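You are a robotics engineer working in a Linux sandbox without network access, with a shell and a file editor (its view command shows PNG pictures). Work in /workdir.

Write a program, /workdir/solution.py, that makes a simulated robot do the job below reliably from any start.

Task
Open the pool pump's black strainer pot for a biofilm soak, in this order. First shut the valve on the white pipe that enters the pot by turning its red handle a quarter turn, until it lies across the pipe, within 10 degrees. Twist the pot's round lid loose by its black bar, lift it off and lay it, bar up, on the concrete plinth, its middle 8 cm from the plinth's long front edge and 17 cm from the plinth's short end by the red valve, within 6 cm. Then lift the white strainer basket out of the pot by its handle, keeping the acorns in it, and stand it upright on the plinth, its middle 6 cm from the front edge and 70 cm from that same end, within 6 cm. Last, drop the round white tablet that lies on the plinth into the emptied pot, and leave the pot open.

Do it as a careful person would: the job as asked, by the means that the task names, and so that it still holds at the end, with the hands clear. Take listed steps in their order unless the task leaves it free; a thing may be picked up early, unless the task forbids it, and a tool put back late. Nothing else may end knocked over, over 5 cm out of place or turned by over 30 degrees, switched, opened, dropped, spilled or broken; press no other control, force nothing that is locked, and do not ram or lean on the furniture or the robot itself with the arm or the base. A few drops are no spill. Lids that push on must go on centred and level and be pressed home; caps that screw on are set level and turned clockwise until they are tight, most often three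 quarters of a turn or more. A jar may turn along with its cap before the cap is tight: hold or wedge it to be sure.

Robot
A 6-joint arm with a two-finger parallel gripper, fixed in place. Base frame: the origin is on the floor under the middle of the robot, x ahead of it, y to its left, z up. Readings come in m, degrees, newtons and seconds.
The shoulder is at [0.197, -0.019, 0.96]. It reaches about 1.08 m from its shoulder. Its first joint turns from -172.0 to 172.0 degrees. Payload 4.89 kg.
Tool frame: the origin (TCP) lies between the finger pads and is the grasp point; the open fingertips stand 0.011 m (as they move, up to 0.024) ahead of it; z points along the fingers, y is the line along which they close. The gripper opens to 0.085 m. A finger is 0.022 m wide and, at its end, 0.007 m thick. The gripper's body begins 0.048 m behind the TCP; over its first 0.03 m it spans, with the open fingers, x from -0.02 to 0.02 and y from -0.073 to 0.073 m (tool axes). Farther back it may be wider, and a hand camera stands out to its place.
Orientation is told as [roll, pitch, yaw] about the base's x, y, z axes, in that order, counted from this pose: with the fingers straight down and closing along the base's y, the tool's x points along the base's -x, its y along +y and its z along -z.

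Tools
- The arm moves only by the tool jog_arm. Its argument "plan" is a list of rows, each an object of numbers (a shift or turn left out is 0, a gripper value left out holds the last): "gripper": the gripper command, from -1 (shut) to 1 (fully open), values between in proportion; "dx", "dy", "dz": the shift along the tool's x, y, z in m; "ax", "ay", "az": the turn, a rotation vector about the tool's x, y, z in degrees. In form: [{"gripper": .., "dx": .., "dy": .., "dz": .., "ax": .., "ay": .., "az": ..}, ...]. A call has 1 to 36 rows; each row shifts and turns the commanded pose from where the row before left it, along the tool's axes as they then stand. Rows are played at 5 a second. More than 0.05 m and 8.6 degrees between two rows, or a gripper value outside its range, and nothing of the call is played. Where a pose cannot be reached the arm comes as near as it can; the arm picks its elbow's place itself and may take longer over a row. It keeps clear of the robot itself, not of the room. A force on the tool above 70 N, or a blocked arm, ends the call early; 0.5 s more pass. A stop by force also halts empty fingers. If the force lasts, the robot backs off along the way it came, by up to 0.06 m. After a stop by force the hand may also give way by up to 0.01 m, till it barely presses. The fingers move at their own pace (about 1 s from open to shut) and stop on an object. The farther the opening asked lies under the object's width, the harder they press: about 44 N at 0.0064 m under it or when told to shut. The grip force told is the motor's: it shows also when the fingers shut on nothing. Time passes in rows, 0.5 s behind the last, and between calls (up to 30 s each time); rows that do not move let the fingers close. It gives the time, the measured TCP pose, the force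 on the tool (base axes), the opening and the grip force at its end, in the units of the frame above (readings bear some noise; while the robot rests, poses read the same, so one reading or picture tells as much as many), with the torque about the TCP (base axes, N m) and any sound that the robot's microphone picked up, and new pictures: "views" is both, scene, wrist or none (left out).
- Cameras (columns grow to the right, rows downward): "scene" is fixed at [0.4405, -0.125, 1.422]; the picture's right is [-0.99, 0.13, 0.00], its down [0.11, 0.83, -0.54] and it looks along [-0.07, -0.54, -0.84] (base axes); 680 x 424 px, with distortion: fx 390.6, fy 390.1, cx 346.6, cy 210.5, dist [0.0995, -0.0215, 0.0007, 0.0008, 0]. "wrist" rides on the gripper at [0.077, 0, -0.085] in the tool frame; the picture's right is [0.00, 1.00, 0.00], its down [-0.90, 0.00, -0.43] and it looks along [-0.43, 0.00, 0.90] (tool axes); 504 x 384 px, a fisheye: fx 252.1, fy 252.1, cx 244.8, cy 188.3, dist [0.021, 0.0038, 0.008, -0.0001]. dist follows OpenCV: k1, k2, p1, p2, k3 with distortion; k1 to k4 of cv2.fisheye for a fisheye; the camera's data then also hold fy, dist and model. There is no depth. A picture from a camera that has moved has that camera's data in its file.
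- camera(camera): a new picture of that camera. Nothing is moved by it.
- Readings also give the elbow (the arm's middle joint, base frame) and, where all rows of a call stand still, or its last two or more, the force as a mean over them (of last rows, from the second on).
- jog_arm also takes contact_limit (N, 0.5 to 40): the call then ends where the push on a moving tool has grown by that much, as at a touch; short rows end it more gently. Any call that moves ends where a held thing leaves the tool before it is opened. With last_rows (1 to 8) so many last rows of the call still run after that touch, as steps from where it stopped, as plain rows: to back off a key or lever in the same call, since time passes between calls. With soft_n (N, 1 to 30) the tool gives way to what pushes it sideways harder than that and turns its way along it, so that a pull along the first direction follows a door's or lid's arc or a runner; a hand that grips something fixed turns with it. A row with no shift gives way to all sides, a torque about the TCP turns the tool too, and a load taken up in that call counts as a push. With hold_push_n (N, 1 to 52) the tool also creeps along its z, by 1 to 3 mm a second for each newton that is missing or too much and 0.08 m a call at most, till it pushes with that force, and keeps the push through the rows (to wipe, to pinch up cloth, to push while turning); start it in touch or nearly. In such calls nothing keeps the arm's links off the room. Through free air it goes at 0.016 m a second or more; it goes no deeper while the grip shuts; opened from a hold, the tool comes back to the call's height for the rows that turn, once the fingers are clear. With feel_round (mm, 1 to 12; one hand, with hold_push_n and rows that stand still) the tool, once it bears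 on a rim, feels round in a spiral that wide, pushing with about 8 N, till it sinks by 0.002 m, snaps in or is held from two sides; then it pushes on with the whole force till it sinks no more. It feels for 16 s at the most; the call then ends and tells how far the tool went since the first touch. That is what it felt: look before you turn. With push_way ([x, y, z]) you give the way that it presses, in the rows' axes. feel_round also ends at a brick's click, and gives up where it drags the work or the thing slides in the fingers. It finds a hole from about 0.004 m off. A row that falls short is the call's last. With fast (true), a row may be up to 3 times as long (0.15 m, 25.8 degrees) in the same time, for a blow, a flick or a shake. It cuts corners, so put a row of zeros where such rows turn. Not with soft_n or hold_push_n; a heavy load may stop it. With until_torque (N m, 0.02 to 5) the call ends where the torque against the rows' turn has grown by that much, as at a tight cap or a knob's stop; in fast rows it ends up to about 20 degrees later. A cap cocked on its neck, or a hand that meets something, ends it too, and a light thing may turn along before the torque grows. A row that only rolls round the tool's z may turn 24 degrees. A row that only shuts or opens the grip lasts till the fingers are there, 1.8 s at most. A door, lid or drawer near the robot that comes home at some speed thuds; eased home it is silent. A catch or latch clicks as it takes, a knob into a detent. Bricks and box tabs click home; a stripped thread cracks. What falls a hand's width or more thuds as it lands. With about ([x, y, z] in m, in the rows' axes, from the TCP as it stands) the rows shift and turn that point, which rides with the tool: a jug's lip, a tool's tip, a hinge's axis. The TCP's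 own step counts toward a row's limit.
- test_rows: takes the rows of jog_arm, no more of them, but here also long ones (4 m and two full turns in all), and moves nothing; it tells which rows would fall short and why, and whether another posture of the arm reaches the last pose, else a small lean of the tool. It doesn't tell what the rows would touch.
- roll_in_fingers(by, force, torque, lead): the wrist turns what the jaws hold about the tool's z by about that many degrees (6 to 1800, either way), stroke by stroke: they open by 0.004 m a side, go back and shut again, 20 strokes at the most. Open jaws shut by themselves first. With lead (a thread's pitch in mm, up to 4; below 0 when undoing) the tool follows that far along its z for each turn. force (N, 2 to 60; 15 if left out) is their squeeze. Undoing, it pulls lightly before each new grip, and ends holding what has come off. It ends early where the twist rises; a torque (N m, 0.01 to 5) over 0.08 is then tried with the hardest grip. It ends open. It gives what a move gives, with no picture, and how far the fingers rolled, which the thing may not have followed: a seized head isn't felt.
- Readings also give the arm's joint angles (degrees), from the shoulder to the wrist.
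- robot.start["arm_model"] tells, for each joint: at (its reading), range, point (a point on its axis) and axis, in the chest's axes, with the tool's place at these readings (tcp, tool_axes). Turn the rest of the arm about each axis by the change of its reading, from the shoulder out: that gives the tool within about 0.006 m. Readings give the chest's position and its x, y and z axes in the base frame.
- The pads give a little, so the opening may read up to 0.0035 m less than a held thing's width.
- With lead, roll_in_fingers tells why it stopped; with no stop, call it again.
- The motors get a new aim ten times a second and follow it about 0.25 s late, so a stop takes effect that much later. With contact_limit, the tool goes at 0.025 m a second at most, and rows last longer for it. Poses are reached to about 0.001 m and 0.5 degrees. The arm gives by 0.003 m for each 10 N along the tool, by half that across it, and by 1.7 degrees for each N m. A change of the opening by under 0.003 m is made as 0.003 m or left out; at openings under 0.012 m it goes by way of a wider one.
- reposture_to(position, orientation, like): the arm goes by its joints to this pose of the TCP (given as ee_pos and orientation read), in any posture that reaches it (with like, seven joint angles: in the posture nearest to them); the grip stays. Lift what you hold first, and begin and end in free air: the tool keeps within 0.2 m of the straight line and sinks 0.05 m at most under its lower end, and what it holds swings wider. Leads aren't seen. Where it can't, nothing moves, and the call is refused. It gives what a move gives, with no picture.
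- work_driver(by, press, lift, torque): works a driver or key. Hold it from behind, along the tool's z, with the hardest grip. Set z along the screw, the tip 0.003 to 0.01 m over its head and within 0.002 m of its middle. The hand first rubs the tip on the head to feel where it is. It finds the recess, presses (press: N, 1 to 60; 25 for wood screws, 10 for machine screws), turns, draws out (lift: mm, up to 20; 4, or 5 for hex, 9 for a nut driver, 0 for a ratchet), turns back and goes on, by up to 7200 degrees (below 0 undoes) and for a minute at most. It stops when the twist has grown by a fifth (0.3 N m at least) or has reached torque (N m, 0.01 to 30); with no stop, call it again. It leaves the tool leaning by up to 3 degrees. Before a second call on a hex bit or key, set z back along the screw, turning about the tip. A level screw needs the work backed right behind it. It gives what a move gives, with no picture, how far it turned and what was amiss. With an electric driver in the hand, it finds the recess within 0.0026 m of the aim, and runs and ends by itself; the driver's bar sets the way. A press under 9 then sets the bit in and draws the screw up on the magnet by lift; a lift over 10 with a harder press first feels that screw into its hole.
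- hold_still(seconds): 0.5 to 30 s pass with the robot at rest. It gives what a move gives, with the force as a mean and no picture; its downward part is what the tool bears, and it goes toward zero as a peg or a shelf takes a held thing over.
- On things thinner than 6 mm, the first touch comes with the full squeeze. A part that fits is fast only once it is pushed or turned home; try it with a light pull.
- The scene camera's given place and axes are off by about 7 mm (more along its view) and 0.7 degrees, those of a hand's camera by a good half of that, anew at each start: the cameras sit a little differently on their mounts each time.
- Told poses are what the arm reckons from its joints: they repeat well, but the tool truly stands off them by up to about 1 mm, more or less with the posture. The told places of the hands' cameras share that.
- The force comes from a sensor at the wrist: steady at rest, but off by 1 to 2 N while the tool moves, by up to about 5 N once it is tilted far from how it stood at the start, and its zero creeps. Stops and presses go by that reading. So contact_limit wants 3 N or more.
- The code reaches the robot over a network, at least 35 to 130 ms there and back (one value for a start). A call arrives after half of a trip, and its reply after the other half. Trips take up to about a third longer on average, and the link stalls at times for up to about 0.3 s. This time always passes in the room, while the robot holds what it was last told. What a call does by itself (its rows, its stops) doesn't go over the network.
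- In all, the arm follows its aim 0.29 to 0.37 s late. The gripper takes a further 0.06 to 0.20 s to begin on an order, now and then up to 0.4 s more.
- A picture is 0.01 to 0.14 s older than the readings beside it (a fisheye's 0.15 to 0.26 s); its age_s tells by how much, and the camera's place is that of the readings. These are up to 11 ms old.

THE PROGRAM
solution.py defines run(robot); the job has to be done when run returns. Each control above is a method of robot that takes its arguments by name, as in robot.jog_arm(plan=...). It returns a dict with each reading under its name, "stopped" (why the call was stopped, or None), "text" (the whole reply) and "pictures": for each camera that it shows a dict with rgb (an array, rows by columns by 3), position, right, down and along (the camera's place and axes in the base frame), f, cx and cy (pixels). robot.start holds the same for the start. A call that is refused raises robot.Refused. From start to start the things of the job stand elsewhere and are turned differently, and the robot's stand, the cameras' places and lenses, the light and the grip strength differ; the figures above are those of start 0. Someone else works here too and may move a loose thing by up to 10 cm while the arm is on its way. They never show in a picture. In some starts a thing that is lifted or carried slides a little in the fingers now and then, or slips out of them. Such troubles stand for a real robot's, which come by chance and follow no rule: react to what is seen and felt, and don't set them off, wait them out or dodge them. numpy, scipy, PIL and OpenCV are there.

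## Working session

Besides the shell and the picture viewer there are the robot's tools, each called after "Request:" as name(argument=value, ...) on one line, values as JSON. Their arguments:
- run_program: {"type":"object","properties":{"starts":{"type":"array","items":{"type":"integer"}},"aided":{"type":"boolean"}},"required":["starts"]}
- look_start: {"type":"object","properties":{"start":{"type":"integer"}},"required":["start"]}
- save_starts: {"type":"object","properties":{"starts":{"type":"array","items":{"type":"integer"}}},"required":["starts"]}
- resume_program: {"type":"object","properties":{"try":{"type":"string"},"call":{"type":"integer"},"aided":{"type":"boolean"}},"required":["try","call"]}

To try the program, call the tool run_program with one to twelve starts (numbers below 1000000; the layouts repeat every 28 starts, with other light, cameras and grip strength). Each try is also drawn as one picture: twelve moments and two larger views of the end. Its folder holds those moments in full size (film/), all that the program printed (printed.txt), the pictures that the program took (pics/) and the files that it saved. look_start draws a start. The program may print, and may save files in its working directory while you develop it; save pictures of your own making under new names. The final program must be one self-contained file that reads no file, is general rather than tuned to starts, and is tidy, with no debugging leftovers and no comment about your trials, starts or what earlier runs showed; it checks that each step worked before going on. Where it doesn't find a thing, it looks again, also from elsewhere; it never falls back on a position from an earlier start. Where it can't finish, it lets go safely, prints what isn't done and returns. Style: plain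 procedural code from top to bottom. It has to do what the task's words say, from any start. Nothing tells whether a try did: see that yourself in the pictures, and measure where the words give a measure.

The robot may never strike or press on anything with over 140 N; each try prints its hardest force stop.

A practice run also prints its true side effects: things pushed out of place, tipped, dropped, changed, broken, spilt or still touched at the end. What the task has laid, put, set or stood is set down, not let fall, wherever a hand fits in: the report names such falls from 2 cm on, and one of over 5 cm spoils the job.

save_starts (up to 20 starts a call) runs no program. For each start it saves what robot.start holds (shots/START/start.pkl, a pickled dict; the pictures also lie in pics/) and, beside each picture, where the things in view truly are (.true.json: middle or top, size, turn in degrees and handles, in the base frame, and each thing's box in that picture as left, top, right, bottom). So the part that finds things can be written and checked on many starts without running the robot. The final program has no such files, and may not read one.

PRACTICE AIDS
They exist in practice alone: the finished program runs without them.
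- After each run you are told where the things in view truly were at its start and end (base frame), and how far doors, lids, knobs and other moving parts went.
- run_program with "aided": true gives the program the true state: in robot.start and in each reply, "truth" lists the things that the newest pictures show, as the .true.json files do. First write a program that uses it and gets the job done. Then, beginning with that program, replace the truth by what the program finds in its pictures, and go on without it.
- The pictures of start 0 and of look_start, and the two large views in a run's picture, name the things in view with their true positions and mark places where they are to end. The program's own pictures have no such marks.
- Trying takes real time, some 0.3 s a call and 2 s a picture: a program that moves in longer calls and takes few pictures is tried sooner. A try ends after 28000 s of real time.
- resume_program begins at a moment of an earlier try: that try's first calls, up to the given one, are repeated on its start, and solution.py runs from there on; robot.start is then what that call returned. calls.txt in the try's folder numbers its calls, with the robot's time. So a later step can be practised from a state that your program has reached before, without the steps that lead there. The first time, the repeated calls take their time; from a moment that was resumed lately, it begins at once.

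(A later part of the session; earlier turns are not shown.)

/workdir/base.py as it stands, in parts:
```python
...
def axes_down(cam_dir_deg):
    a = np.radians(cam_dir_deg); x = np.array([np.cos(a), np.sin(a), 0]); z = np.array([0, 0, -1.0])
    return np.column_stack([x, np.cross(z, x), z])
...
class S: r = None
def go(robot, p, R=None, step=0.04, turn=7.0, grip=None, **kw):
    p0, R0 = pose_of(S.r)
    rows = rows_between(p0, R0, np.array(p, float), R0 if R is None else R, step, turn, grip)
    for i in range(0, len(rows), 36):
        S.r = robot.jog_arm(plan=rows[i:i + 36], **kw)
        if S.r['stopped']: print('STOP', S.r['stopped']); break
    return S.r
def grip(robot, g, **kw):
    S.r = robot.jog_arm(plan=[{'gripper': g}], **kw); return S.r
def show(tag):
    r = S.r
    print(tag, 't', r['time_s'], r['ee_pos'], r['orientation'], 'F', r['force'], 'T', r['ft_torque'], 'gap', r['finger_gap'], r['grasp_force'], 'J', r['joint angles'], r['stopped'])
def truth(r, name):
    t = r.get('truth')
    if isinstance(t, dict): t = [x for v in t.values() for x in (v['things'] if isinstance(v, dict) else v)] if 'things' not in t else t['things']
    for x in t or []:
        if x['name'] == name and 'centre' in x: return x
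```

View /workdir/v/a.png

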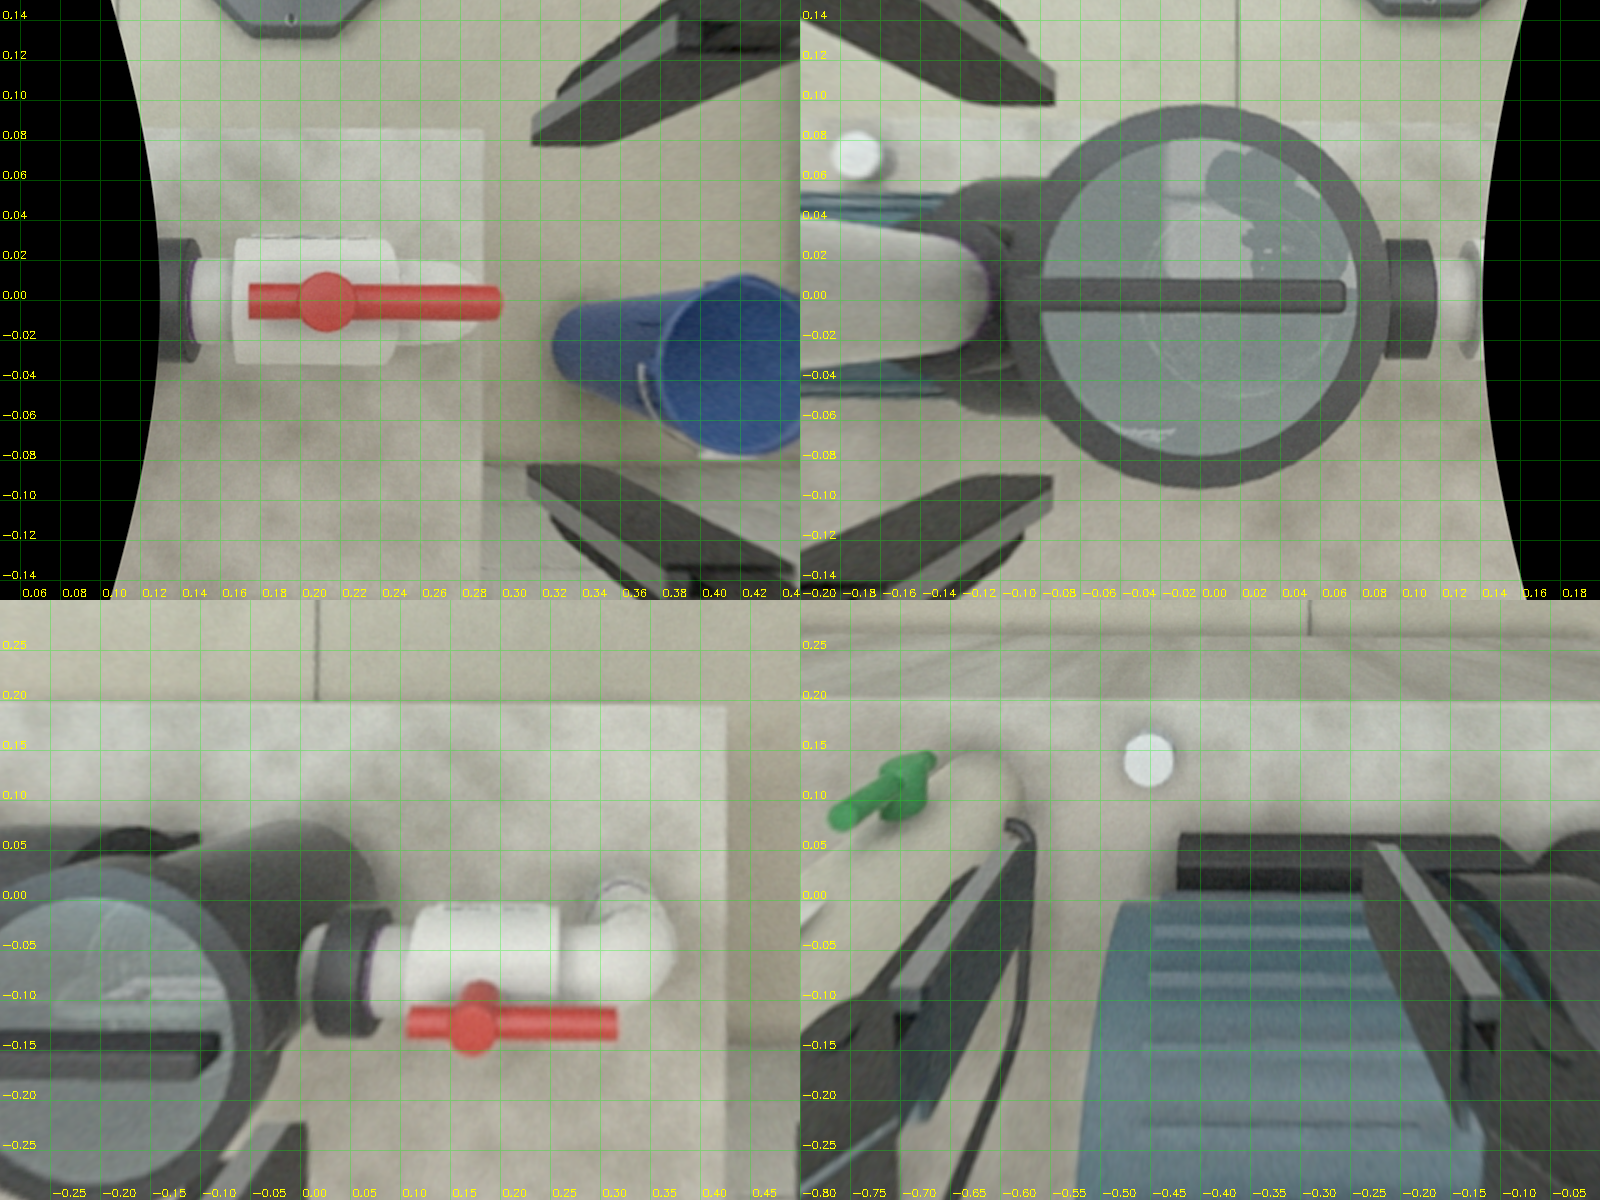

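View /workdir/v/b.png

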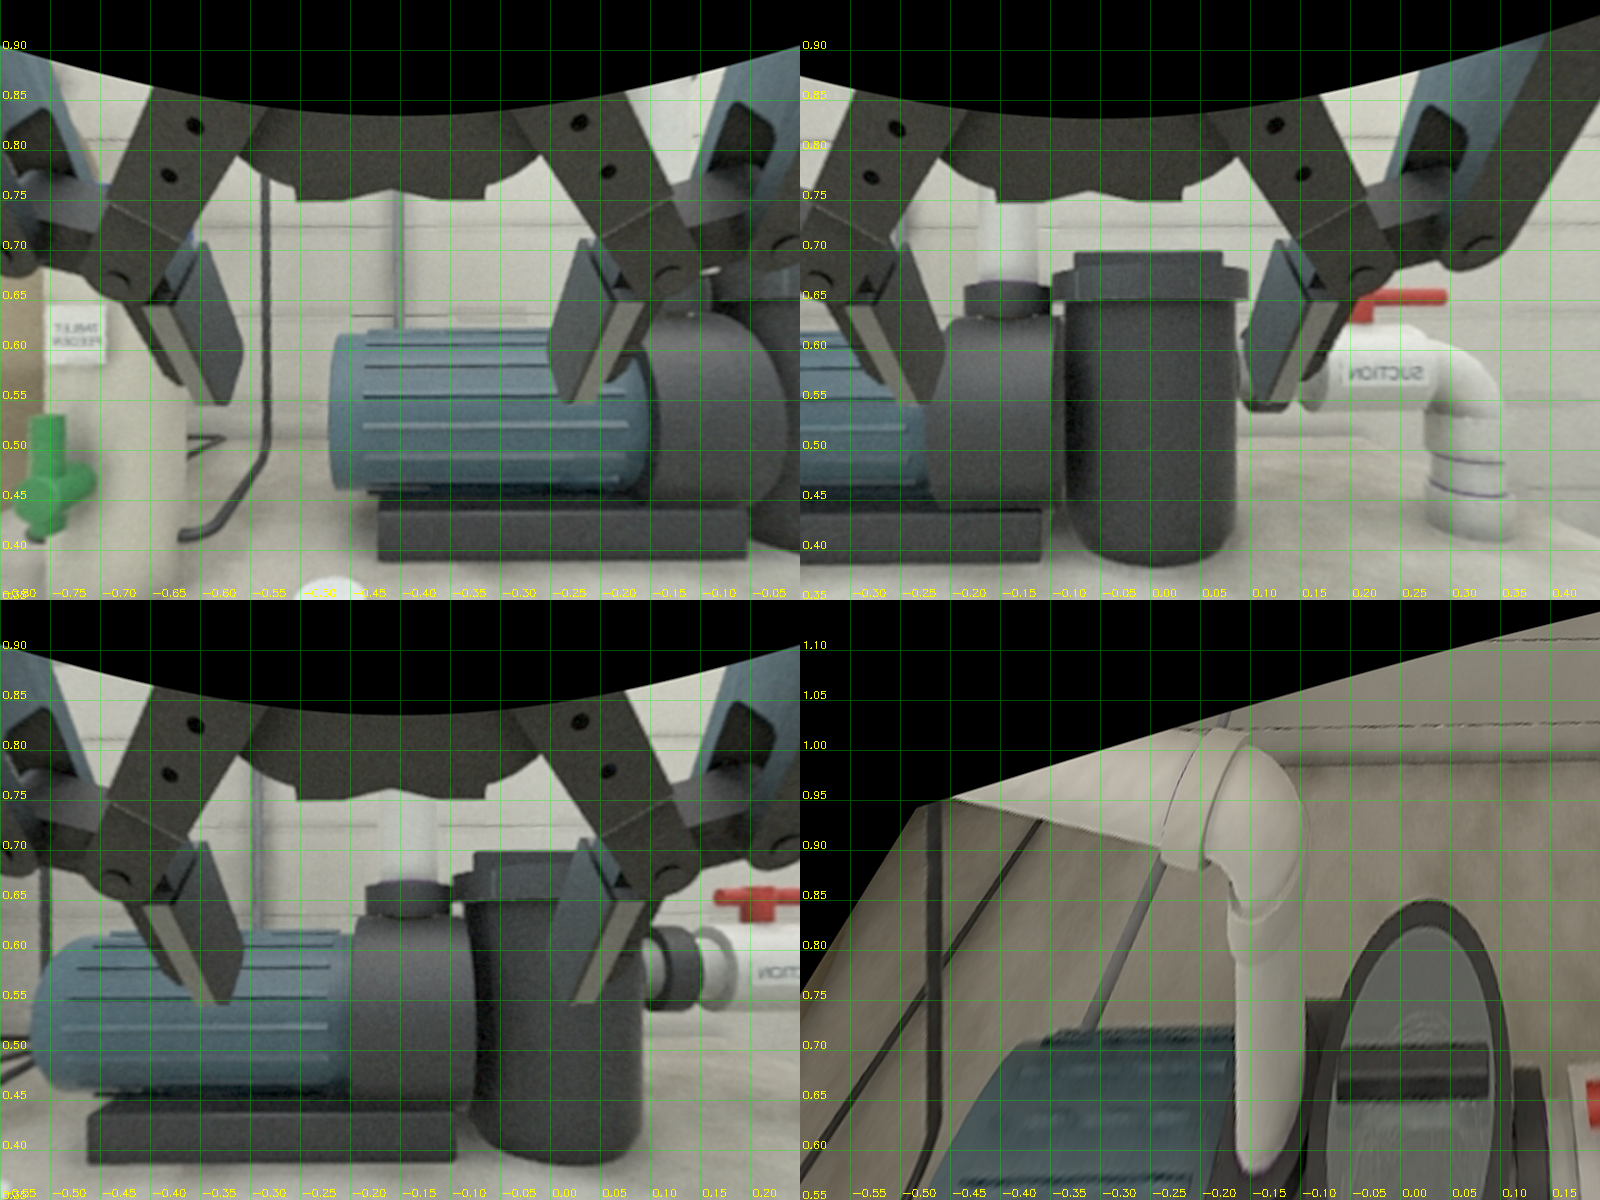

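```bash
cd /workdir; cat > e2.py <<'E'
def run(robot):
    S.r = robot.start
    pot = np.array(truth(S.r, 'strainer lid')['centre']); pot[2] = 0
    U = np.array([1, 1, 0]) / 2 ** .5; V = np.array([-1, 1, 0]) / 2 ** .5; Z = np.array([0, 0, 1.0])
    W = lambda u, v, z: pot + u * U + v * V + z * Z
    def snap(tag, views='wrist'):
        S.r = robot.jog_arm(plan=[{}, {}], views=views); show(tag)
        for t in S.r.get('truth') or []:
            if t['name'] != 'pump plinth': print('     ', {k: v for k, v in t.items() if k in ('name', 'centre', 'now', 'yaw', 'tilt')})
    go(robot, W(0.2, 0.2, 0.9), axes_down(200))
    go(robot, W(0.266, 0.0, 0.72), axes_down(225), grip=0.1); snap('a')
    go(robot, W(0.266, 0.0, 0.657), contact_limit=10); snap('b')
    grip(robot, -1); show('grip'); print(S.r['text'])
    for a in range(10, 91, 10):
        c, s = np.cos(np.radians(a)), np.sin(np.radians(a))
        go(robot, W(0.211 + 0.055 * c, -0.055 * s, 0.657), axes_down(225 - a), turn=3); show(f'v{a}')
    print(S.r['text'])
    snap('turned', 'both')
    grip(robot, 0.1)
    go(robot, W(0.211, -0.055, 0.78)); snap('up')
    go(robot, W(0, 0, 0.78), axes_down(45)); snap('over lid')
    go(robot, W(0, 0, 0.72))
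    go(robot, W(0, 0, 0.702), contact_limit=10); show('down')
    grip(robot, -1); snap('grip')
    for a in range(10, 91, 10):
        go(robot, W(0, 0, 0.702), axes_down(45 + a), turn=3, until_torque=3); show(f'l{a}'); print(S.r['text'][:200] if S.r['stopped'] else '')
        snap('s')
        if abs(S.r['ft_torque'][2]) > 3: break
E
cat base.py e2.py > solution.py
```

```text
(no output)
```

Request:
run_program(starts=[0], aided=true)

```text
start 0: the program ran to its end; ended at 65 s after 43 calls; force stops 0; side effects: strainer/cap is still touched; picture: runs/004_start0/film.png
truly, at the start (base frame, m): suction valve middle [0.575, -0.585, 0.648], turned to 0.0 degrees (shut -90.0, open 0.0); strainer lid middle [0.417, -0.743, 0.673], turned 45.0 degrees; pump plinth middle [0.11, -1.171, 0.21], turned 45.0 degrees; strainer basket middle [0.417, -0.743, 0.549], turned 45.0 degrees; pump plinth top [0.095, -0.873, 0.42], turned 45.0 degrees; pool tablet middle [-0.004, -0.955, 0.43], turned -59.0 degrees
truly, at the end (base frame, m): suction valve middle [0.575, -0.603, 0.648], turned to -89.6 degrees (shut -90.0, open 0.0); strainer lid middle [0.417, -0.742, 0.675], turned 135.0 degrees; pump plinth middle [0.11, -1.171, 0.21], turned 45.0 degrees; strainer basket middle [0.417, -0.743, 0.549], turned 45.0 degrees; pump plinth top [0.095, -0.873, 0.42], turned 45.0 degrees; pool tablet middle [-0.004, -0.955, 0.43], turned -59.0 degrees; acorn middle [0.439, -0.716, 0.462], turned 65.0 degrees; acorn middle [0.388, -0.766, 0.462], turned -115.0 degrees
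truly, parts that move: suction valve turns from -90 (shut) to 0 (open) degrees: 0 at the start, -89.6 to 0 on the way, -89.6 at the end
-0.9, -9.8, 2.8] T [0.41, 0.21, -0.17] gap 0.0161 44.1 J [-73.7, 63.3, 0.0, 58.6, 122.3, 90.0, -8.5] None
      {'name': 'suction valve', 'centre': [0.575, -0.603, 0.648], 'now': -89.6}
      {'name': 'strainer lid', 'centre': [0.417, -0.743, 0.674], 'yaw': 115.0, 'tilt': 0}
      {'name': 'strainer basket', 'centre': [0.417, -0.743, 0.549], 'yaw': 45.0, 'tilt': 0}
      {'name': 'pool tablet', 'centre': [-0.004, -0.955, 0.43], 'yaw': -59.0, 'tilt': 0}
      {'name': 'acorn', 'centre': [0.439, -0.716, 0.462], 'yaw': 65.0, 'tilt': 26}
      {'name': 'acorn', 'centre': [0.383, -0.737, 0.462], 'yaw': -175.0, 'tilt': 26}
      {'name': 'acorn', 'centre': [0.452, -0.755, 0.462], 'yaw': 5.0, 'tilt': 26}
      {'name': 'acorn', 'centre': [0.388, -0.766, 0.462], 'yaw': -115.0, 'tilt': 26}
l80 t 61.5 [0.4174, -0.7439, 0.703] [-0.1, -0.4, -54.9] F [-2.9, -7.8, 3.9] T [-0.79, -0.46, -0.17] gap 0.0161 43.5 J [-73.7, 63.3, 0.0, 58.6, 122.3, 89.9, -18.8] None

s t 62.6 [0.4174, -0.7439, 0.703] [-0.1, -0.4, -54.9] F [-2.0, -10.5, 5.5] T [0.39, 0.08, -0.19] gap 0.0161 43.7 J [-73.7, 63.3, 0.0, 58.6, 122.2, 90.0, -18.8] None
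      {'name': 'suction valve', 'centre': [0.575, -0.603, 0.648], 'now': -89.6}
      {'name': 'strainer lid', 'centre': [0.417, -0.743, 0.674], 'yaw': 125.0, 'tilt': 0}
      {'name': 'strainer basket', 'centre': [0.417, -0.743, 0.549], 'yaw': 45.0, 'tilt': 0}
      {'name': 'pool tablet', 'centre': [-0.004, -0.955, 0.43], 'yaw': -59.0, 'tilt': 0}
      {'name': 'acorn', 'centre': [0.439, -0.716, 0.462], 'yaw': 65.0, 'tilt': 26}
      {'name': 'acorn', 'centre': [0.388, -0.766, 0.462], 'yaw': -115.0, 'tilt': 26}
l90 t 64.1 [0.4173, -0.7439, 0.7032] [-0.1, -0.3, -44.9] F [0.8, -13.5, 2.6] T [-0.49, -0.26, -0.16] gap 0.0161 43.3 J [-73.7, 63.3, 0.0, 58.5, 122.0, 89.9, -28.8] None

s t 65.2 [0.4173, -0.7434, 0.7032] [-0.1, -0.2, -44.5] F [2.1, -13.3, 2.5] T [-0.21, 0.18, -0.04] gap 0.0161 44.1 J [-73.7, 63.3, 0.0, 58.5, 122.0, 89.9, -29.2] None
      {'name': 'suction valve', 'centre': [0.575, -0.603, 0.648], 'now': -89.6}
      {'name': 'strainer lid', 'centre': [0.417, -0.742, 0.675], 'yaw': 135.0, 'tilt': 0}
      {'name': 'strainer basket', 'centre': [0.417, -0.743, 0.549], 'yaw': 45.0, 'tilt': 0}
      {'name': 'pool tablet', 'centre': [-0.004, -0.955, 0.43], 'yaw': -59.0, 'tilt': 0}
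      {'name': 'acorn', 'centre': [0.439, -0.716, 0.462], 'yaw': 65.0, 'tilt': 26}
      {'name': 'acorn', 'centre': [0.388, -0.766, 0.462], 'yaw': -115.0, 'tilt': 26}
```

```bash
cd /workdir; grep -v -E "acorn|tablet|basket'|^$" runs/004_start0/printed.txt | grep -v "suction valve" | cut -c1-190
```

```text
a t 7.3 [0.6056, -0.5541, 0.7205] [-0.2, -0.2, 45.3] F [-0.9, 0.0, -0.9] T [-0.01, -0.09, -0.01] gap 0.0473 0.0 J [-55.4, 55.9, 0.0, 71.1, 127.1, 89.8, -100.7] None
      {'name': 'strainer lid', 'centre': [0.417, -0.743, 0.673], 'yaw': 45.0, 'tilt': 0}
b t 11.6 [0.605, -0.5549, 0.6565] [-0.2, -0.2, 45.3] F [0.6, -0.9, -0.7] T [0.12, 0.09, 0.01] gap 0.0473 0.1 J [-55.5, 61.8, 0.0, 70.3, 132.2, 89.8, -100.7] None
      {'name': 'strainer lid', 'centre': [0.417, -0.743, 0.673], 'yaw': 45.0, 'tilt': 0}
grip t 13.3 [0.605, -0.5549, 0.6565] [-0.2, -0.2, 45.2] F [-0.5, -0.2, -0.3] T [0.08, -0.02, -0.09] gap 0.0187 43.8 J [-55.5, 61.8, 0.0, 70.3, 132.2, 89.8, -100.7] None
time_s: 13.3
ee_pos: [0.605, -0.5549, 0.6565]
orientation: [-0.2, -0.2, 45.2]
force: [-0.5, -0.2, -0.3]
mean force: [0.27, -0.71, -0.54]
ft_torque: [0.08, -0.02, -0.09]
finger_gap: 0.0187
grasp_force: 43.8
joint angles: [-55.5, 61.8, 0.0, 70.3, 132.2, 89.8, -100.7]
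elbow: [0.2781, -0.305, 1.1609]
joints allow a turn about the tool's z of: [270.0, -70.0]
chest position: [0.0001, 0.0, 0.9599]
chest axes: [[1.0, 0.0, 0.0], [0.0, 1.0, 0.0], [0.0, 0.0, 1.0]]
v10 t 14.8 [0.6109, -0.5614, 0.6566] [0.0, -0.1, 36.0] F [-3.4, 2.3, -1.0] T [-0.05, -0.26, 0.49] gap 0.0185 44.3 J [-55.4, 62.8, 0.0, 67.9, 130.7, 89.9, -91.4] None
v20 t 16.3 [0.6161, -0.5708, 0.6564] [0.2, 0.0, 24.9] F [-1.4, 0.9, -0.3] T [0.14, -0.03, 0.41] gap 0.0187 43.8 J [-55.4, 64.0, 0.0, 65.0, 128.9, 90.0, -80.3] None
v30 t 17.8 [0.6193, -0.5792, 0.6566] [0.2, 0.0, 15.5] F [-0.8, 1.4, -3.5] T [-0.09, -0.04, 0.56] gap 0.0187 44.4 J [-55.6, 65.0, 0.0, 62.8, 127.6, 89.9, -71.1] None
v40 t 19.2 [0.6213, -0.5896, 0.6569] [0.1, 0.0, 4.7] F [0.7, 1.1, -3.5] T [0.43, -0.02, 0.46] gap 0.0187 43.7 J [-55.9, 66.0, 0.0, 60.5, 126.5, 89.9, -60.6] None
v50 t 20.7 [0.6214, -0.5988, 0.6567] [-0.1, -0.1, -4.7] F [5.0, -0.5, -4.3] T [0.22, 0.02, 0.7] gap 0.0187 43.5 J [-56.3, 66.8, 0.0, 58.9, 125.9, 90.0, -51.5] None
v60 t 22.2 [0.6198, -0.6086, 0.6566] [-0.1, -0.1, -15.0] F [6.5, -2.6, -7.3] T [0.03, -0.22, 0.72] gap 0.0187 43.7 J [-56.7, 67.6, 0.0, 57.2, 125.0, 90.0, -41.7] None
v70 t 23.7 [0.6168, -0.6178, 0.6567] [-0.1, -0.1, -24.9] F [9.2, -6.3, -8.1] T [0.02, 0.22, 0.83] gap 0.0187 43.4 J [-57.2, 68.2, 0.0, 55.8, 124.1, 90.1, -32.4] None
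v80 t 25.2 [0.6121, -0.6261, 0.6567] [-0.3, -0.1, -34.9] F [11.8, -10.1, -9.4] T [0.09, -0.2, 0.77] gap 0.0187 43.2 J [-57.8, 68.6, 0.0, 54.9, 123.8, 90.2, -22.9] None
v90 t 26.7 [0.6054, -0.6341, 0.6566] [-0.2, -0.1, -45.3] F [16.0, -14.3, -13.8] T [-0.17, 0.1, 0.67] gap 0.0187 44.0 J [-58.5, 68.8, 0.0, 54.3, 123.3, 90.1, -13.2] None
time_s: 26.7
ee_pos: [0.6054, -0.6341, 0.6566]
orientation: [-0.2, -0.1, -45.3]
force: [16.0, -14.3, -13.8]
ft_torque: [-0.17, 0.1, 0.67]
finger_gap: 0.0187
grasp_force: 44.0
joint angles: [-58.5, 68.8, 0.0, 54.3, 123.3, 90.1, -13.2]
elbow: [0.2731, -0.334, 1.1138]
joints allow a turn about the tool's z of: [180.0, -160.0]
chest position: [0.0006, -0.0005, 0.9599]
chest axes: [[1.0, 0.0, -0.0006], [0.0, 1.0, 0.0006], [0.0006, -0.0006, 1.0]]
turned t 27.7 [0.6053, -0.6341, 0.6566] [-0.1, -0.1, -45.3] F [16.5, -14.9, -13.1] T [-0.01, 0.36, 0.58] gap 0.0187 43.6 J [-58.5, 68.8, 0.0, 54.3, 123.3, 90.0, -13.2] None
      {'name': 'strainer lid', 'centre': [0.417, -0.743, 0.673], 'yaw': 45.0, 'tilt': 0}
up t 32.5 [0.601, -0.6292, 0.7841] [0.0, 0.4, -46.3] F [-0.2, 0.3, -1.0] T [-0.04, -0.04, -0.02] gap 0.0473 0.0 J [-58.6, 58.3, 0.0, 55.3, 113.2, 90.1, -12.3] None
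      {'name': 'strainer lid', 'centre': [0.417, -0.743, 0.673], 'yaw': 45.0, 'tilt': 0}
over lid t 36.8 [0.4172, -0.7427, 0.7799] [0.3, -0.1, -134.8] F [0.2, -0.4, -1.1] T [0.07, 0.06, -0.01] gap 0.0473 0.1 J [-73.7, 57.3, 0.0, 58.0, 115.6, 90.0, 61.2] None
      {'name': 'strainer lid', 'centre': [0.417, -0.743, 0.673], 'yaw': 45.0, 'tilt': 0}
down t 39.3 [0.4164, -0.7426, 0.7021] [0.0, 0.0, -134.8] F [0.4, -0.2, -0.9] T [0.02, 0.08, 0.01] gap 0.0473 0.0 J [-73.7, 63.3, 0.0, 58.6, 121.9, 90.0, 61.1] None
grip t 42.0 [0.4168, -0.7429, 0.7022] [0.1, 0.0, -134.9] F [2.8, -3.3, -1.0] T [0.09, 0.15, 0.03] gap 0.0161 44.0 J [-73.7, 63.3, 0.0, 58.6, 122.0, 89.9, 61.1] None
      {'name': 'strainer lid', 'centre': [0.417, -0.743, 0.673], 'yaw': 45.0, 'tilt': 0}
l10 t 43.9 [0.4167, -0.7431, 0.7021] [0.1, 0.0, -128.4] F [-0.3, -2.7, -0.7] T [0.06, 0.13, -1.76] gap 0.0185 43.8 J [-73.7, 63.3, 0.0, 58.6, 122.0, 89.9, 54.7] None
s t 45.0 [0.4167, -0.743, 0.7021] [0.1, 0.0, -128.2] F [-1.5, -2.1, -0.6] T [0.01, -0.09, -1.73] gap 0.0187 43.8 J [-73.7, 63.3, 0.0, 58.6, 122.0, 89.9, 54.5] None
      {'name': 'strainer lid', 'centre': [0.417, -0.743, 0.673], 'yaw': 45.0, 'tilt': 0}
l20 t 46.7 [0.4168, -0.7429, 0.702] [0.1, 0.0, -116.3] F [0.0, -0.7, -0.8] T [0.03, 0.12, -2.52] gap 0.024 43.3 J [-73.7, 63.3, 0.0, 58.5, 121.9, 90.0, 42.6] None
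s t 47.8 [0.4168, -0.7429, 0.702] [0.0, 0.0, -116.1] F [-0.9, -1.1, -0.4] T [0.26, -0.39, -2.38] gap 0.0245 44.6 J [-73.7, 63.4, 0.0, 58.4, 121.8, 90.0, 42.4] None
      {'name': 'strainer lid', 'centre': [0.417, -0.743, 0.673], 'yaw': 45.0, 'tilt': 0}
      {'name': 'strainer pot', 'yaw': 45.0}
l30 t 49.3 [0.4169, -0.7428, 0.7021] [0.0, 0.1, -104.2] F [-2.9, 0.9, -0.4] T [0.06, -0.11, -1.99] gap 0.0245 43.5 J [-73.7, 63.4, 0.0, 58.4, 121.7, 90.0, 30.5] None
s t 50.4 [0.4169, -0.7428, 0.7021] [0.0, 0.1, -103.9] F [-3.1, 0.1, -0.7] T [0.07, -0.29, -1.77] gap 0.0245 43.3 J [-73.7, 63.4, 0.0, 58.3, 121.6, 90.0, 30.2] None
      {'name': 'strainer lid', 'centre': [0.417, -0.743, 0.674], 'yaw': 57.0, 'tilt': 0}
      {'name': 'strainer pot', 'yaw': 45.0}
l40 t 51.7 [0.4168, -0.7428, 0.7022] [-0.1, 0.1, -93.6] F [-3.7, 0.1, -1.1] T [0.08, -0.22, -0.88] gap 0.0245 43.1 J [-73.7, 63.4, 0.0, 58.2, 121.5, 90.1, 19.9] None
s t 52.7 [0.4168, -0.7428, 0.7022] [-0.1, 0.2, -93.5] F [-4.3, 0.7, -0.4] T [0.07, 0.16, -0.84] gap 0.0245 44.0 J [-73.7, 63.4, 0.0, 58.2, 121.4, 90.1, 19.8] None
      {'name': 'strainer lid', 'centre': [0.417, -0.743, 0.674], 'yaw': 67.0, 'tilt': 0}
l50 t 54.0 [0.417, -0.7442, 0.7028] [0.0, 0.0, -83.8] F [-4.5, -0.9, 1.6] T [0.14, 0.04, -0.19] gap 0.0161 43.7 J [-73.7, 63.5, 0.0, 58.1, 121.5, 90.0, 10.1] None
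s t 55.1 [0.417, -0.7442, 0.7028] [0.0, 0.0, -83.7] F [-4.9, -0.4, -0.7] T [-0.67, -0.2, -0.13] gap 0.0161 43.5 J [-73.7, 63.5, 0.0, 58.1, 121.6, 90.0, 10.0] None
      {'name': 'strainer lid', 'centre': [0.417, -0.743, 0.674], 'yaw': 97.0, 'tilt': 0}
l60 t 56.4 [0.4171, -0.7441, 0.7029] [-0.1, -0.2, -75.0] F [-4.8, -3.1, 4.1] T [0.3, 0.09, -0.12] gap 0.0161 43.2 J [-73.7, 63.4, 0.0, 58.3, 121.9, 90.1, 1.3] None
s t 57.5 [0.4171, -0.7441, 0.7029] [-0.2, -0.3, -74.9] F [-4.4, -3.3, 3.5] T [0.23, 0.09, -0.1] gap 0.0161 43.9 J [-73.7, 63.3, 0.0, 58.4, 122.1, 90.2, 1.2] None
      {'name': 'strainer lid', 'centre': [0.417, -0.743, 0.674], 'yaw': 105.0, 'tilt': 0}
l70 t 59.0 [0.4173, -0.744, 0.7029] [-0.1, -0.4, -65.2] F [-1.3, -8.1, 5.2] T [0.81, 0.34, -0.18] gap 0.0161 44.0 J [-73.7, 63.3, 0.0, 58.6, 122.2, 90.0, -8.5] None
s t 60.1 [0.4173, -0.744, 0.7029] [-0.1, -0.4, -65.2] F [-0.9, -9.8, 2.8] T [0.41, 0.21, -0.17] gap 0.0161 44.1 J [-73.7, 63.3, 0.0, 58.6, 122.3, 90.0, -8.5] None
      {'name': 'strainer lid', 'centre': [0.417, -0.743, 0.674], 'yaw': 115.0, 'tilt': 0}
l80 t 61.5 [0.4174, -0.7439, 0.703] [-0.1, -0.4, -54.9] F [-2.9, -7.8, 3.9] T [-0.79, -0.46, -0.17] gap 0.0161 43.5 J [-73.7, 63.3, 0.0, 58.6, 122.3, 89.9, -18.8] None
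s t 62.6 [0.4174, -0.7439, 0.703] [-0.1, -0.4, -54.9] F [-2.0, -10.5, 5.5] T [0.39, 0.08, -0.19] gap 0.0161 43.7 J [-73.7, 63.3, 0.0, 58.6, 122.2, 90.0, -18.8] None
      {'name': 'strainer lid', 'centre': [0.417, -0.743, 0.674], 'yaw': 125.0, 'tilt': 0}
l90 t 64.1 [0.4173, -0.7439, 0.7032] [-0.1, -0.3, -44.9] F [0.8, -13.5, 2.6] T [-0.49, -0.26, -0.16] gap 0.0161 43.3 J [-73.7, 63.3, 0.0, 58.5, 122.0, 89.9, -28.8] None
s t 65.2 [0.4173, -0.7434, 0.7032] [-0.1, -0.2, -44.5] F [2.1, -13.3, 2.5] T [-0.21, 0.18, -0.04] gap 0.0161 44.1 J [-73.7, 63.3, 0.0, 58.5, 122.0, 89.9, -29.2] None
      {'name': 'strainer lid', 'centre': [0.417, -0.742, 0.675], 'yaw': 135.0, 'tilt': 0}
```

View /workdir/runs/004_start0/film.png

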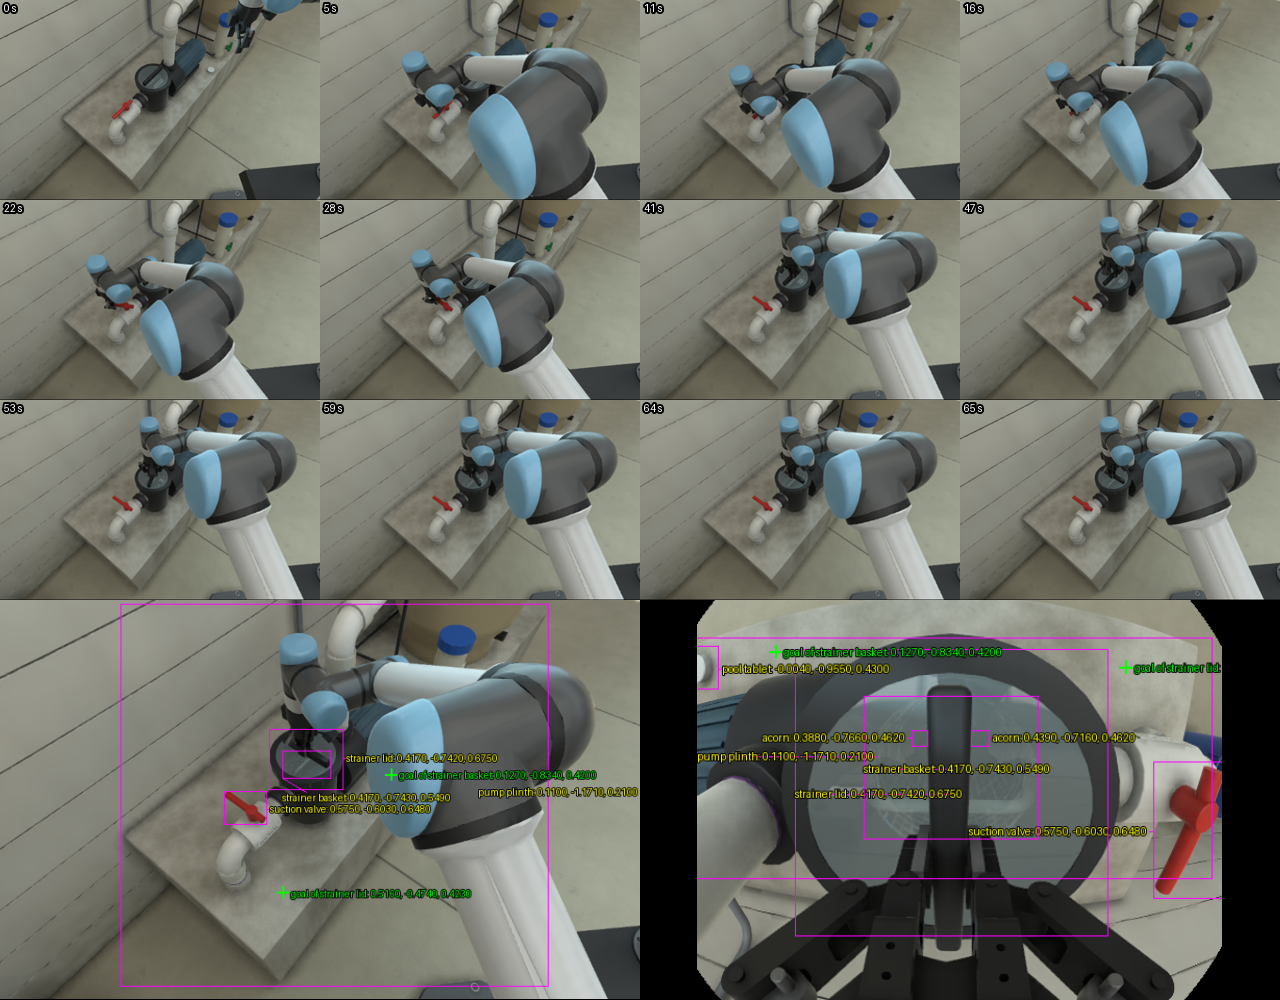

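```bash
cd /workdir; cat > e3.py <<'E'
def run(robot):
    S.r = robot.start
    pot = np.array([0.417, -0.743, 0])
    U = np.array([1, 1, 0]) / 2 ** .5; V = np.array([-1, 1, 0]) / 2 ** .5; Z = np.array([0, 0, 1.0])
    W = lambda u, v, z: pot + u * U + v * V + z * Z
    def snap(tag, views='wrist'):
        S.r = robot.jog_arm(plan=[{}, {}], views=views); show(tag)
        for t in S.r.get('truth') or []:
            if t['name'] == 'strainer lid': print('     ', {k: v for k, v in t.items() if k in ('name', 'centre', 'now', 'yaw', 'tilt')})
    for stroke in range(3):
        grip(robot, 0.1)
        go(robot, W(0, 0, 0.74)); go(robot, W(0, 0, 0.74), axes_down(45)); go(robot, W(0, 0, 0.74), axes_down(-45))
        go(robot, W(0, 0, 0.703 + 0.003 * stroke), contact_limit=10); show('down')
        grip(robot, -1); show('grip')
        for a in range(6):
            S.r = robot.jog_arm(plan=[{'az': -6, 'dz': -0.0001}] * 5); show(f'turn {90 + 180 * stroke + 30 * (a + 1)}')
            S.r = robot.jog_arm(plan=[{'dz': -0.003}] * 2 + [{}] * 2, views='wrist'); show('   pull')
            for t in S.r.get('truth') or []:
                if t['name'] == 'strainer lid': print('     ', {k: v for k, v in t.items() if k in ('name', 'centre', 'now', 'yaw', 'tilt')})
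            if S.r['force'][2] > -9:
                S.r = robot.jog_arm(plan=[{'dz': -0.005}] * 8, contact_limit=15); snap('lifted'); print(S.r['text'])
                return
            S.r = robot.jog_arm(plan=[{'dz': 0.003}] * 2)
E
cat base.py e3.py > solution.py
```

```text
(no output)
```

Request:
resume_program(try="runs/004_start0", call=43, aided=true)

```text
start 0: the program ran to its end; ended at 85 s after 10 calls; force stops 0; side effects: strainer/cap is still touched; picture: runs/005_start0/film.png
truly, at the start (base frame, m): suction valve middle [0.575, -0.585, 0.648], turned to 0.0 degrees (shut -90.0, open 0.0); strainer lid middle [0.417, -0.743, 0.673], turned 45.0 degrees; pump plinth middle [0.11, -1.171, 0.21], turned 45.0 degrees; strainer basket middle [0.417, -0.743, 0.549], turned 45.0 degrees; pump plinth top [0.095, -0.873, 0.42], turned 45.0 degrees; pool tablet middle [-0.004, -0.955, 0.43], turned -59.0 degrees
truly, at the end (base frame, m): suction valve middle [0.575, -0.603, 0.648], turned to -89.6 degrees (shut -90.0, open 0.0); strainer lid middle [0.417, -0.742, 0.721], turned 165.0 degrees; pump plinth middle [0.11, -1.171, 0.21], turned 45.0 degrees; strainer basket middle [0.417, -0.743, 0.549], turned 45.0 degrees; acorn middle [0.423, -0.779, 0.462], turned -55.0 degrees; acorn middle [0.388, -0.766, 0.462], turned -115.0 degrees
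truly, parts that move: suction valve turns from -90 (shut) to 0 (open) degrees: 0 at the start, -89.6 to 0 on the way, -89.6 at the end
down t 76.8 [0.4161, -0.7429, 0.7028] [-0.1, 0.1, 135.4] F [0.2, 0.0, -0.4] T [-0.02, 0.05, 0.0] gap 0.0473 0.0 J [-73.8, 63.2, 0.0, 58.6, 121.8, 89.9, 150.8] None
grip t 78.4 [0.4167, -0.743, 0.7035] [0.0, 0.1, 135.4] F [0.9, -0.9, 0.4] T [0.01, -0.1, 0.0] gap 0.0161 43.2 J [-73.7, 63.2, 0.0, 58.5, 121.8, 89.9, 150.9] None
turn 120 t 80.1 [0.4168, -0.7429, 0.7035] [0.0, 0.1, 165.3] F [1.1, 0.1, -0.1] T [-0.01, 0.14, -0.04] gap 0.0161 43.8 J [-73.7, 63.2, 0.0, 58.5, 121.8, 89.9, 121.0] None
   pull t 81.6 [0.4168, -0.7428, 0.7092] [0.0, 0.1, 165.2] F [0.0, 0.1, -3.0] T [-0.02, 0.03, -0.02] gap 0.0161 44.4 J [-73.7, 62.7, 0.0, 58.6, 121.4, 89.9, 121.0] None
      {'name': 'strainer lid', 'centre': [0.417, -0.742, 0.68], 'yaw': 165.0, 'tilt': 0}
lifted t 85.0 [0.4171, -0.743, 0.7497] [0.0, 0.1, 165.2] F [0.0, 0.3, -3.4] T [-0.06, 0.03, -0.02] gap 0.0161 43.5 J [-73.7, 59.6, 0.0, 58.3, 118.0, 89.9, 121.0] None
      {'name': 'strainer lid', 'centre': [0.417, -0.742, 0.721], 'yaw': 165.0, 'tilt': 0}
time_s: 85.0
ee_pos: [0.4171, -0.743, 0.7497]
orientation: [0.0, 0.1, 165.2]
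force: [0.0, 0.3, -3.4]
mean force: [-0.09, 0.27, -3.54]
ft_torque: [-0.06, 0.03, -0.02]
finger_gap: 0.0161
grasp_force: 43.5
joint angles: [-73.7, 59.6, 0.0, 58.3, 118.0, 89.9, 121.0]
elbow: [0.169, -0.3501, 1.175]
joints allow a turn about the tool's z of: [50.0, -290.0]
chest position: [0.0001, 0.0, 0.9599]
chest axes: [[1.0, 0.0, 0.0], [0.0, 1.0, 0.0001], [0.0, -0.0001, 1.0]]
```

```bash
cd /workdir; tail -3 runs/005_start0/calls.txt; cat > e4.py <<'E'
def run(robot):
    S.r = robot.start
    pot = np.array([0.417, -0.743, 0])
    U = np.array([1, 1, 0]) / 2 ** .5; V = np.array([-1, 1, 0]) / 2 ** .5; Z = np.array([0, 0, 1.0])
    W = lambda u, v, z: pot + u * U + v * V + z * Z
    def snap(tag, views='wrist'):
        S.r = robot.jog_arm(plan=[{}, {}], views=views); show(tag); print('  meanF', S.r['mean force'])
        for t in S.r.get('truth') or []:
            if t['name'] in ('strainer lid', 'strainer basket'): print('     ', {k: v for k, v in t.items() if k in ('name', 'centre', 'now', 'yaw', 'tilt', 'foot_top_z')})
    go(robot, W(0.05, 0.17, 0.75), axes_down(45), step=0.025)
    go(robot, W(0.25, 0.165, 0.72), axes_down(135), step=0.025); snap('over')
    go(robot, W(0.25, 0.165, 0.50), step=0.025); snap('low')
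    go(robot, W(0.25, 0.135, 0.49), contact_limit=6); show('in')
    go(robot, W(0.25, 0.135, 0.46), step=0.002, contact_limit=6); show('down'); print(S.r['text'])
    snap('set')
    grip(robot, 0.0); go(robot, W(0.25, 0.15, 0.6)); snap('up')
    go(robot, W(0.25, 0.15, 0.8)); snap('up')
    go(robot, W(0.0, 0.0, 0.8), grip=1); snap('pot135')
    go(robot, W(0.0, 0.0, 0.8), axes_down(45)); snap('pot45')
    go(robot, W(0.0, 0.0, 0.72), axes_down(45)); snap('pot45')
    go(robot, W(0.0, 0.0, 0.67), axes_down(45), grip=-0.2); snap('pot45')
    go(robot, W(0.0, 0.0, 0.642), contact_limit=6); show('down')
    grip(robot, -1); snap('grip')
    go(robot, W(0.0, 0.0, 0.66), step=0.005); snap('lift')
    go(robot, W(0.0, 0.0, 0.90), step=0.015); snap('lift', 'both')
    go(robot, W(0.0, 0.17, 0.90), axes_down(135), step=0.015, turn=4); snap('out', 'both')
    go(robot, W(-0.25, 0.17, 0.85), step=0.015, turn=4); snap('over', 'both')
    go(robot, W(-0.25, 0.165, 0.64), step=0.015, turn=4); snap('low', 'both')
    go(robot, W(-0.25, 0.155, 0.63), contact_limit=6); show('in')
    go(robot, W(-0.25, 0.155, 0.59), step=0.002, contact_limit=6); show('down'); snap('set')
    grip(robot, -0.2); go(robot, W(-0.25, 0.155, 0.75)); snap('up', 'both')
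    go(robot, W(-0.40, 0.2, 0.75), grip=1); snap('tablet', 'both')
E
cat base.py e4.py > solution.py
```

```text
51 81.6 s jog_arm
52 83.9 s jog_arm
53 85.0 s jog_arm
```

Request:
resume_program(try="runs/005_start0", call=53, aided=true)

```text
start 0: the program ran to its end; ended at 162 s after 42 calls; force stops 0; side effects: none; picture: runs/006_start0/film.png
truly, at the start (base frame, m): suction valve middle [0.575, -0.585, 0.648], turned to 0.0 degrees (shut -90.0, open 0.0); strainer lid middle [0.417, -0.743, 0.673], turned 45.0 degrees; pump plinth middle [0.11, -1.171, 0.21], turned 45.0 degrees; strainer basket middle [0.417, -0.743, 0.549], turned 45.0 degrees; pump plinth top [0.095, -0.873, 0.42], turned 45.0 degrees; pool tablet middle [-0.004, -0.955, 0.43], turned -59.0 degrees
truly, at the end (base frame, m): suction valve middle [0.575, -0.603, 0.648], turned to -89.6 degrees (shut -90.0, open 0.0); strainer lid middle [0.499, -0.471, 0.446], turned -45.0 degrees; pump plinth middle [0.11, -1.171, 0.21], turned 45.0 degrees; strainer basket middle [0.132, -0.81, 0.519], turned 135.0 degrees; pump plinth top [0.095, -0.873, 0.42], turned 45.0 degrees; pool tablet middle [-0.004, -0.955, 0.43], turned -59.0 degrees; feeder cap middle [-0.092, -1.11, 0.707], turned 45.0 degrees; feed valve middle [-0.143, -1.06, 0.526], turned to 0.0 degrees (shut 0.0, open 90.0); acorn middle [0.156, -0.839, 0.432], turned -25.0 degrees; acorn middle [0.145, -0.775, 0.432], turned 95.0 degrees; acorn middle [0.168, -0.804, 0.432], turned 35.0 degrees
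truly, parts that move: suction valve turns from -90 (shut) to 0 (open) degrees: 0 at the start, -89.6 to 0 on the way, -89.6 at the end; feed valve turns from 0 (shut) to 90 (open) degrees: 0 at the start, 0 to 0 on the way, 0 at the end
 0.472]}
      {'name': 'strainer basket', 'centre': [0.121, -0.801, 0.752], 'yaw': 135.0, 'tilt': 0, 'foot_top_z': [0.653, 0.851]}
low t 150.7 [0.1223, -0.8038, 0.6402] [-0.1, 0.1, -45.0] F [0.3, 0.3, -1.8] T [-0.05, 0.07, 0.0] gap 0.0084 43.8 J [-95.1, 66.6, 0.0, 62.4, 129.0, 90.1, -50.1] None
  meanF [0.09, 0.21, -1.75]
      {'name': 'strainer lid', 'centre': [0.499, -0.471, 0.446], 'yaw': -45.0, 'tilt': 0, 'foot_top_z': [0.42, 0.472]}
      {'name': 'strainer basket', 'centre': [0.123, -0.804, 0.542], 'yaw': 135.0, 'tilt': 0, 'foot_top_z': [0.443, 0.641]}
in t 151.9 [0.1308, -0.8098, 0.63] [-0.1, 0.1, -45.0] F [0.0, 0.2, -2.0] T [-0.03, 0.01, -0.01] gap 0.0084 43.5 J [-94.4, 68.4, 0.0, 60.1, 128.6, 90.2, -49.4] None
STOP stopped in row 10: the force on the tool changed by as much as was asked; the commanded pose now lies on the row's line, as far along as the tool got
down t 154.6 [0.1308, -0.8102, 0.6171] [-0.1, 0.0, -45.0] F [0.0, 0.2, -0.2] T [-0.02, 0.0, 0.01] gap 0.0084 43.8 J [-94.5, 69.7, 0.0, 59.6, 129.3, 90.1, -49.5] stopped in row 10: the force on the tool changed by as much as was asked; the commanded pose now lies on the row's line, as far along as the tool got
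set t 155.7 [0.1308, -0.8102, 0.6171] [-0.1, 0.0, -45.0] F [-0.1, 0.2, -0.6] T [-0.04, -0.01, 0.0] gap 0.0084 43.6 J [-94.5, 69.7, 0.0, 59.6, 129.4, 90.1, -49.5] None
  meanF [-0.02, 0.21, -0.41]
      {'name': 'strainer lid', 'centre': [0.499, -0.471, 0.446], 'yaw': -45.0, 'tilt': 0, 'foot_top_z': [0.42, 0.472]}
      {'name': 'strainer basket', 'centre': [0.132, -0.81, 0.519], 'yaw': 135.0, 'tilt': 0, 'foot_top_z': [0.42, 0.618]}
up t 159.5 [0.1307, -0.8099, 0.7497] [-0.1, 0.0, -45.0] F [0.6, -0.8, -1.4] T [0.1, 0.1, -0.01] gap 0.0343 0.0 J [-94.5, 58.0, 0.0, 61.5, 119.6, 90.1, -49.5] None
  meanF [0.52, -0.76, -1.4]
      {'name': 'strainer lid', 'centre': [0.499, -0.471, 0.446], 'yaw': -45.0, 'tilt': 0, 'foot_top_z': [0.42, 0.472]}
      {'name': 'strainer basket', 'centre': [0.132, -0.81, 0.519], 'yaw': 135.0, 'tilt': 0, 'foot_top_z': [0.42, 0.618]}
tablet t 162.1 [-0.0075, -0.885, 0.7504] [-0.1, 0.2, -45.0] F [0.4, -0.1, -0.8] T [0.0, 0.07, 0.0] gap 0.0852 0.1 J [-103.0, 70.6, 0.0, 35.5, 106.1, 90.2, -58.0] None
  meanF [0.35, -0.27, -0.79]
      {'name': 'strainer lid', 'centre': [0.499, -0.471, 0.446], 'yaw': -45.0, 'tilt': 0, 'foot_top_z': [0.42, 0.472]}
      {'name': 'strainer basket', 'centre': [0.132, -0.81, 0.519], 'yaw': 135.0, 'tilt': 0, 'foot_top_z': [0.42, 0.618]}
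```

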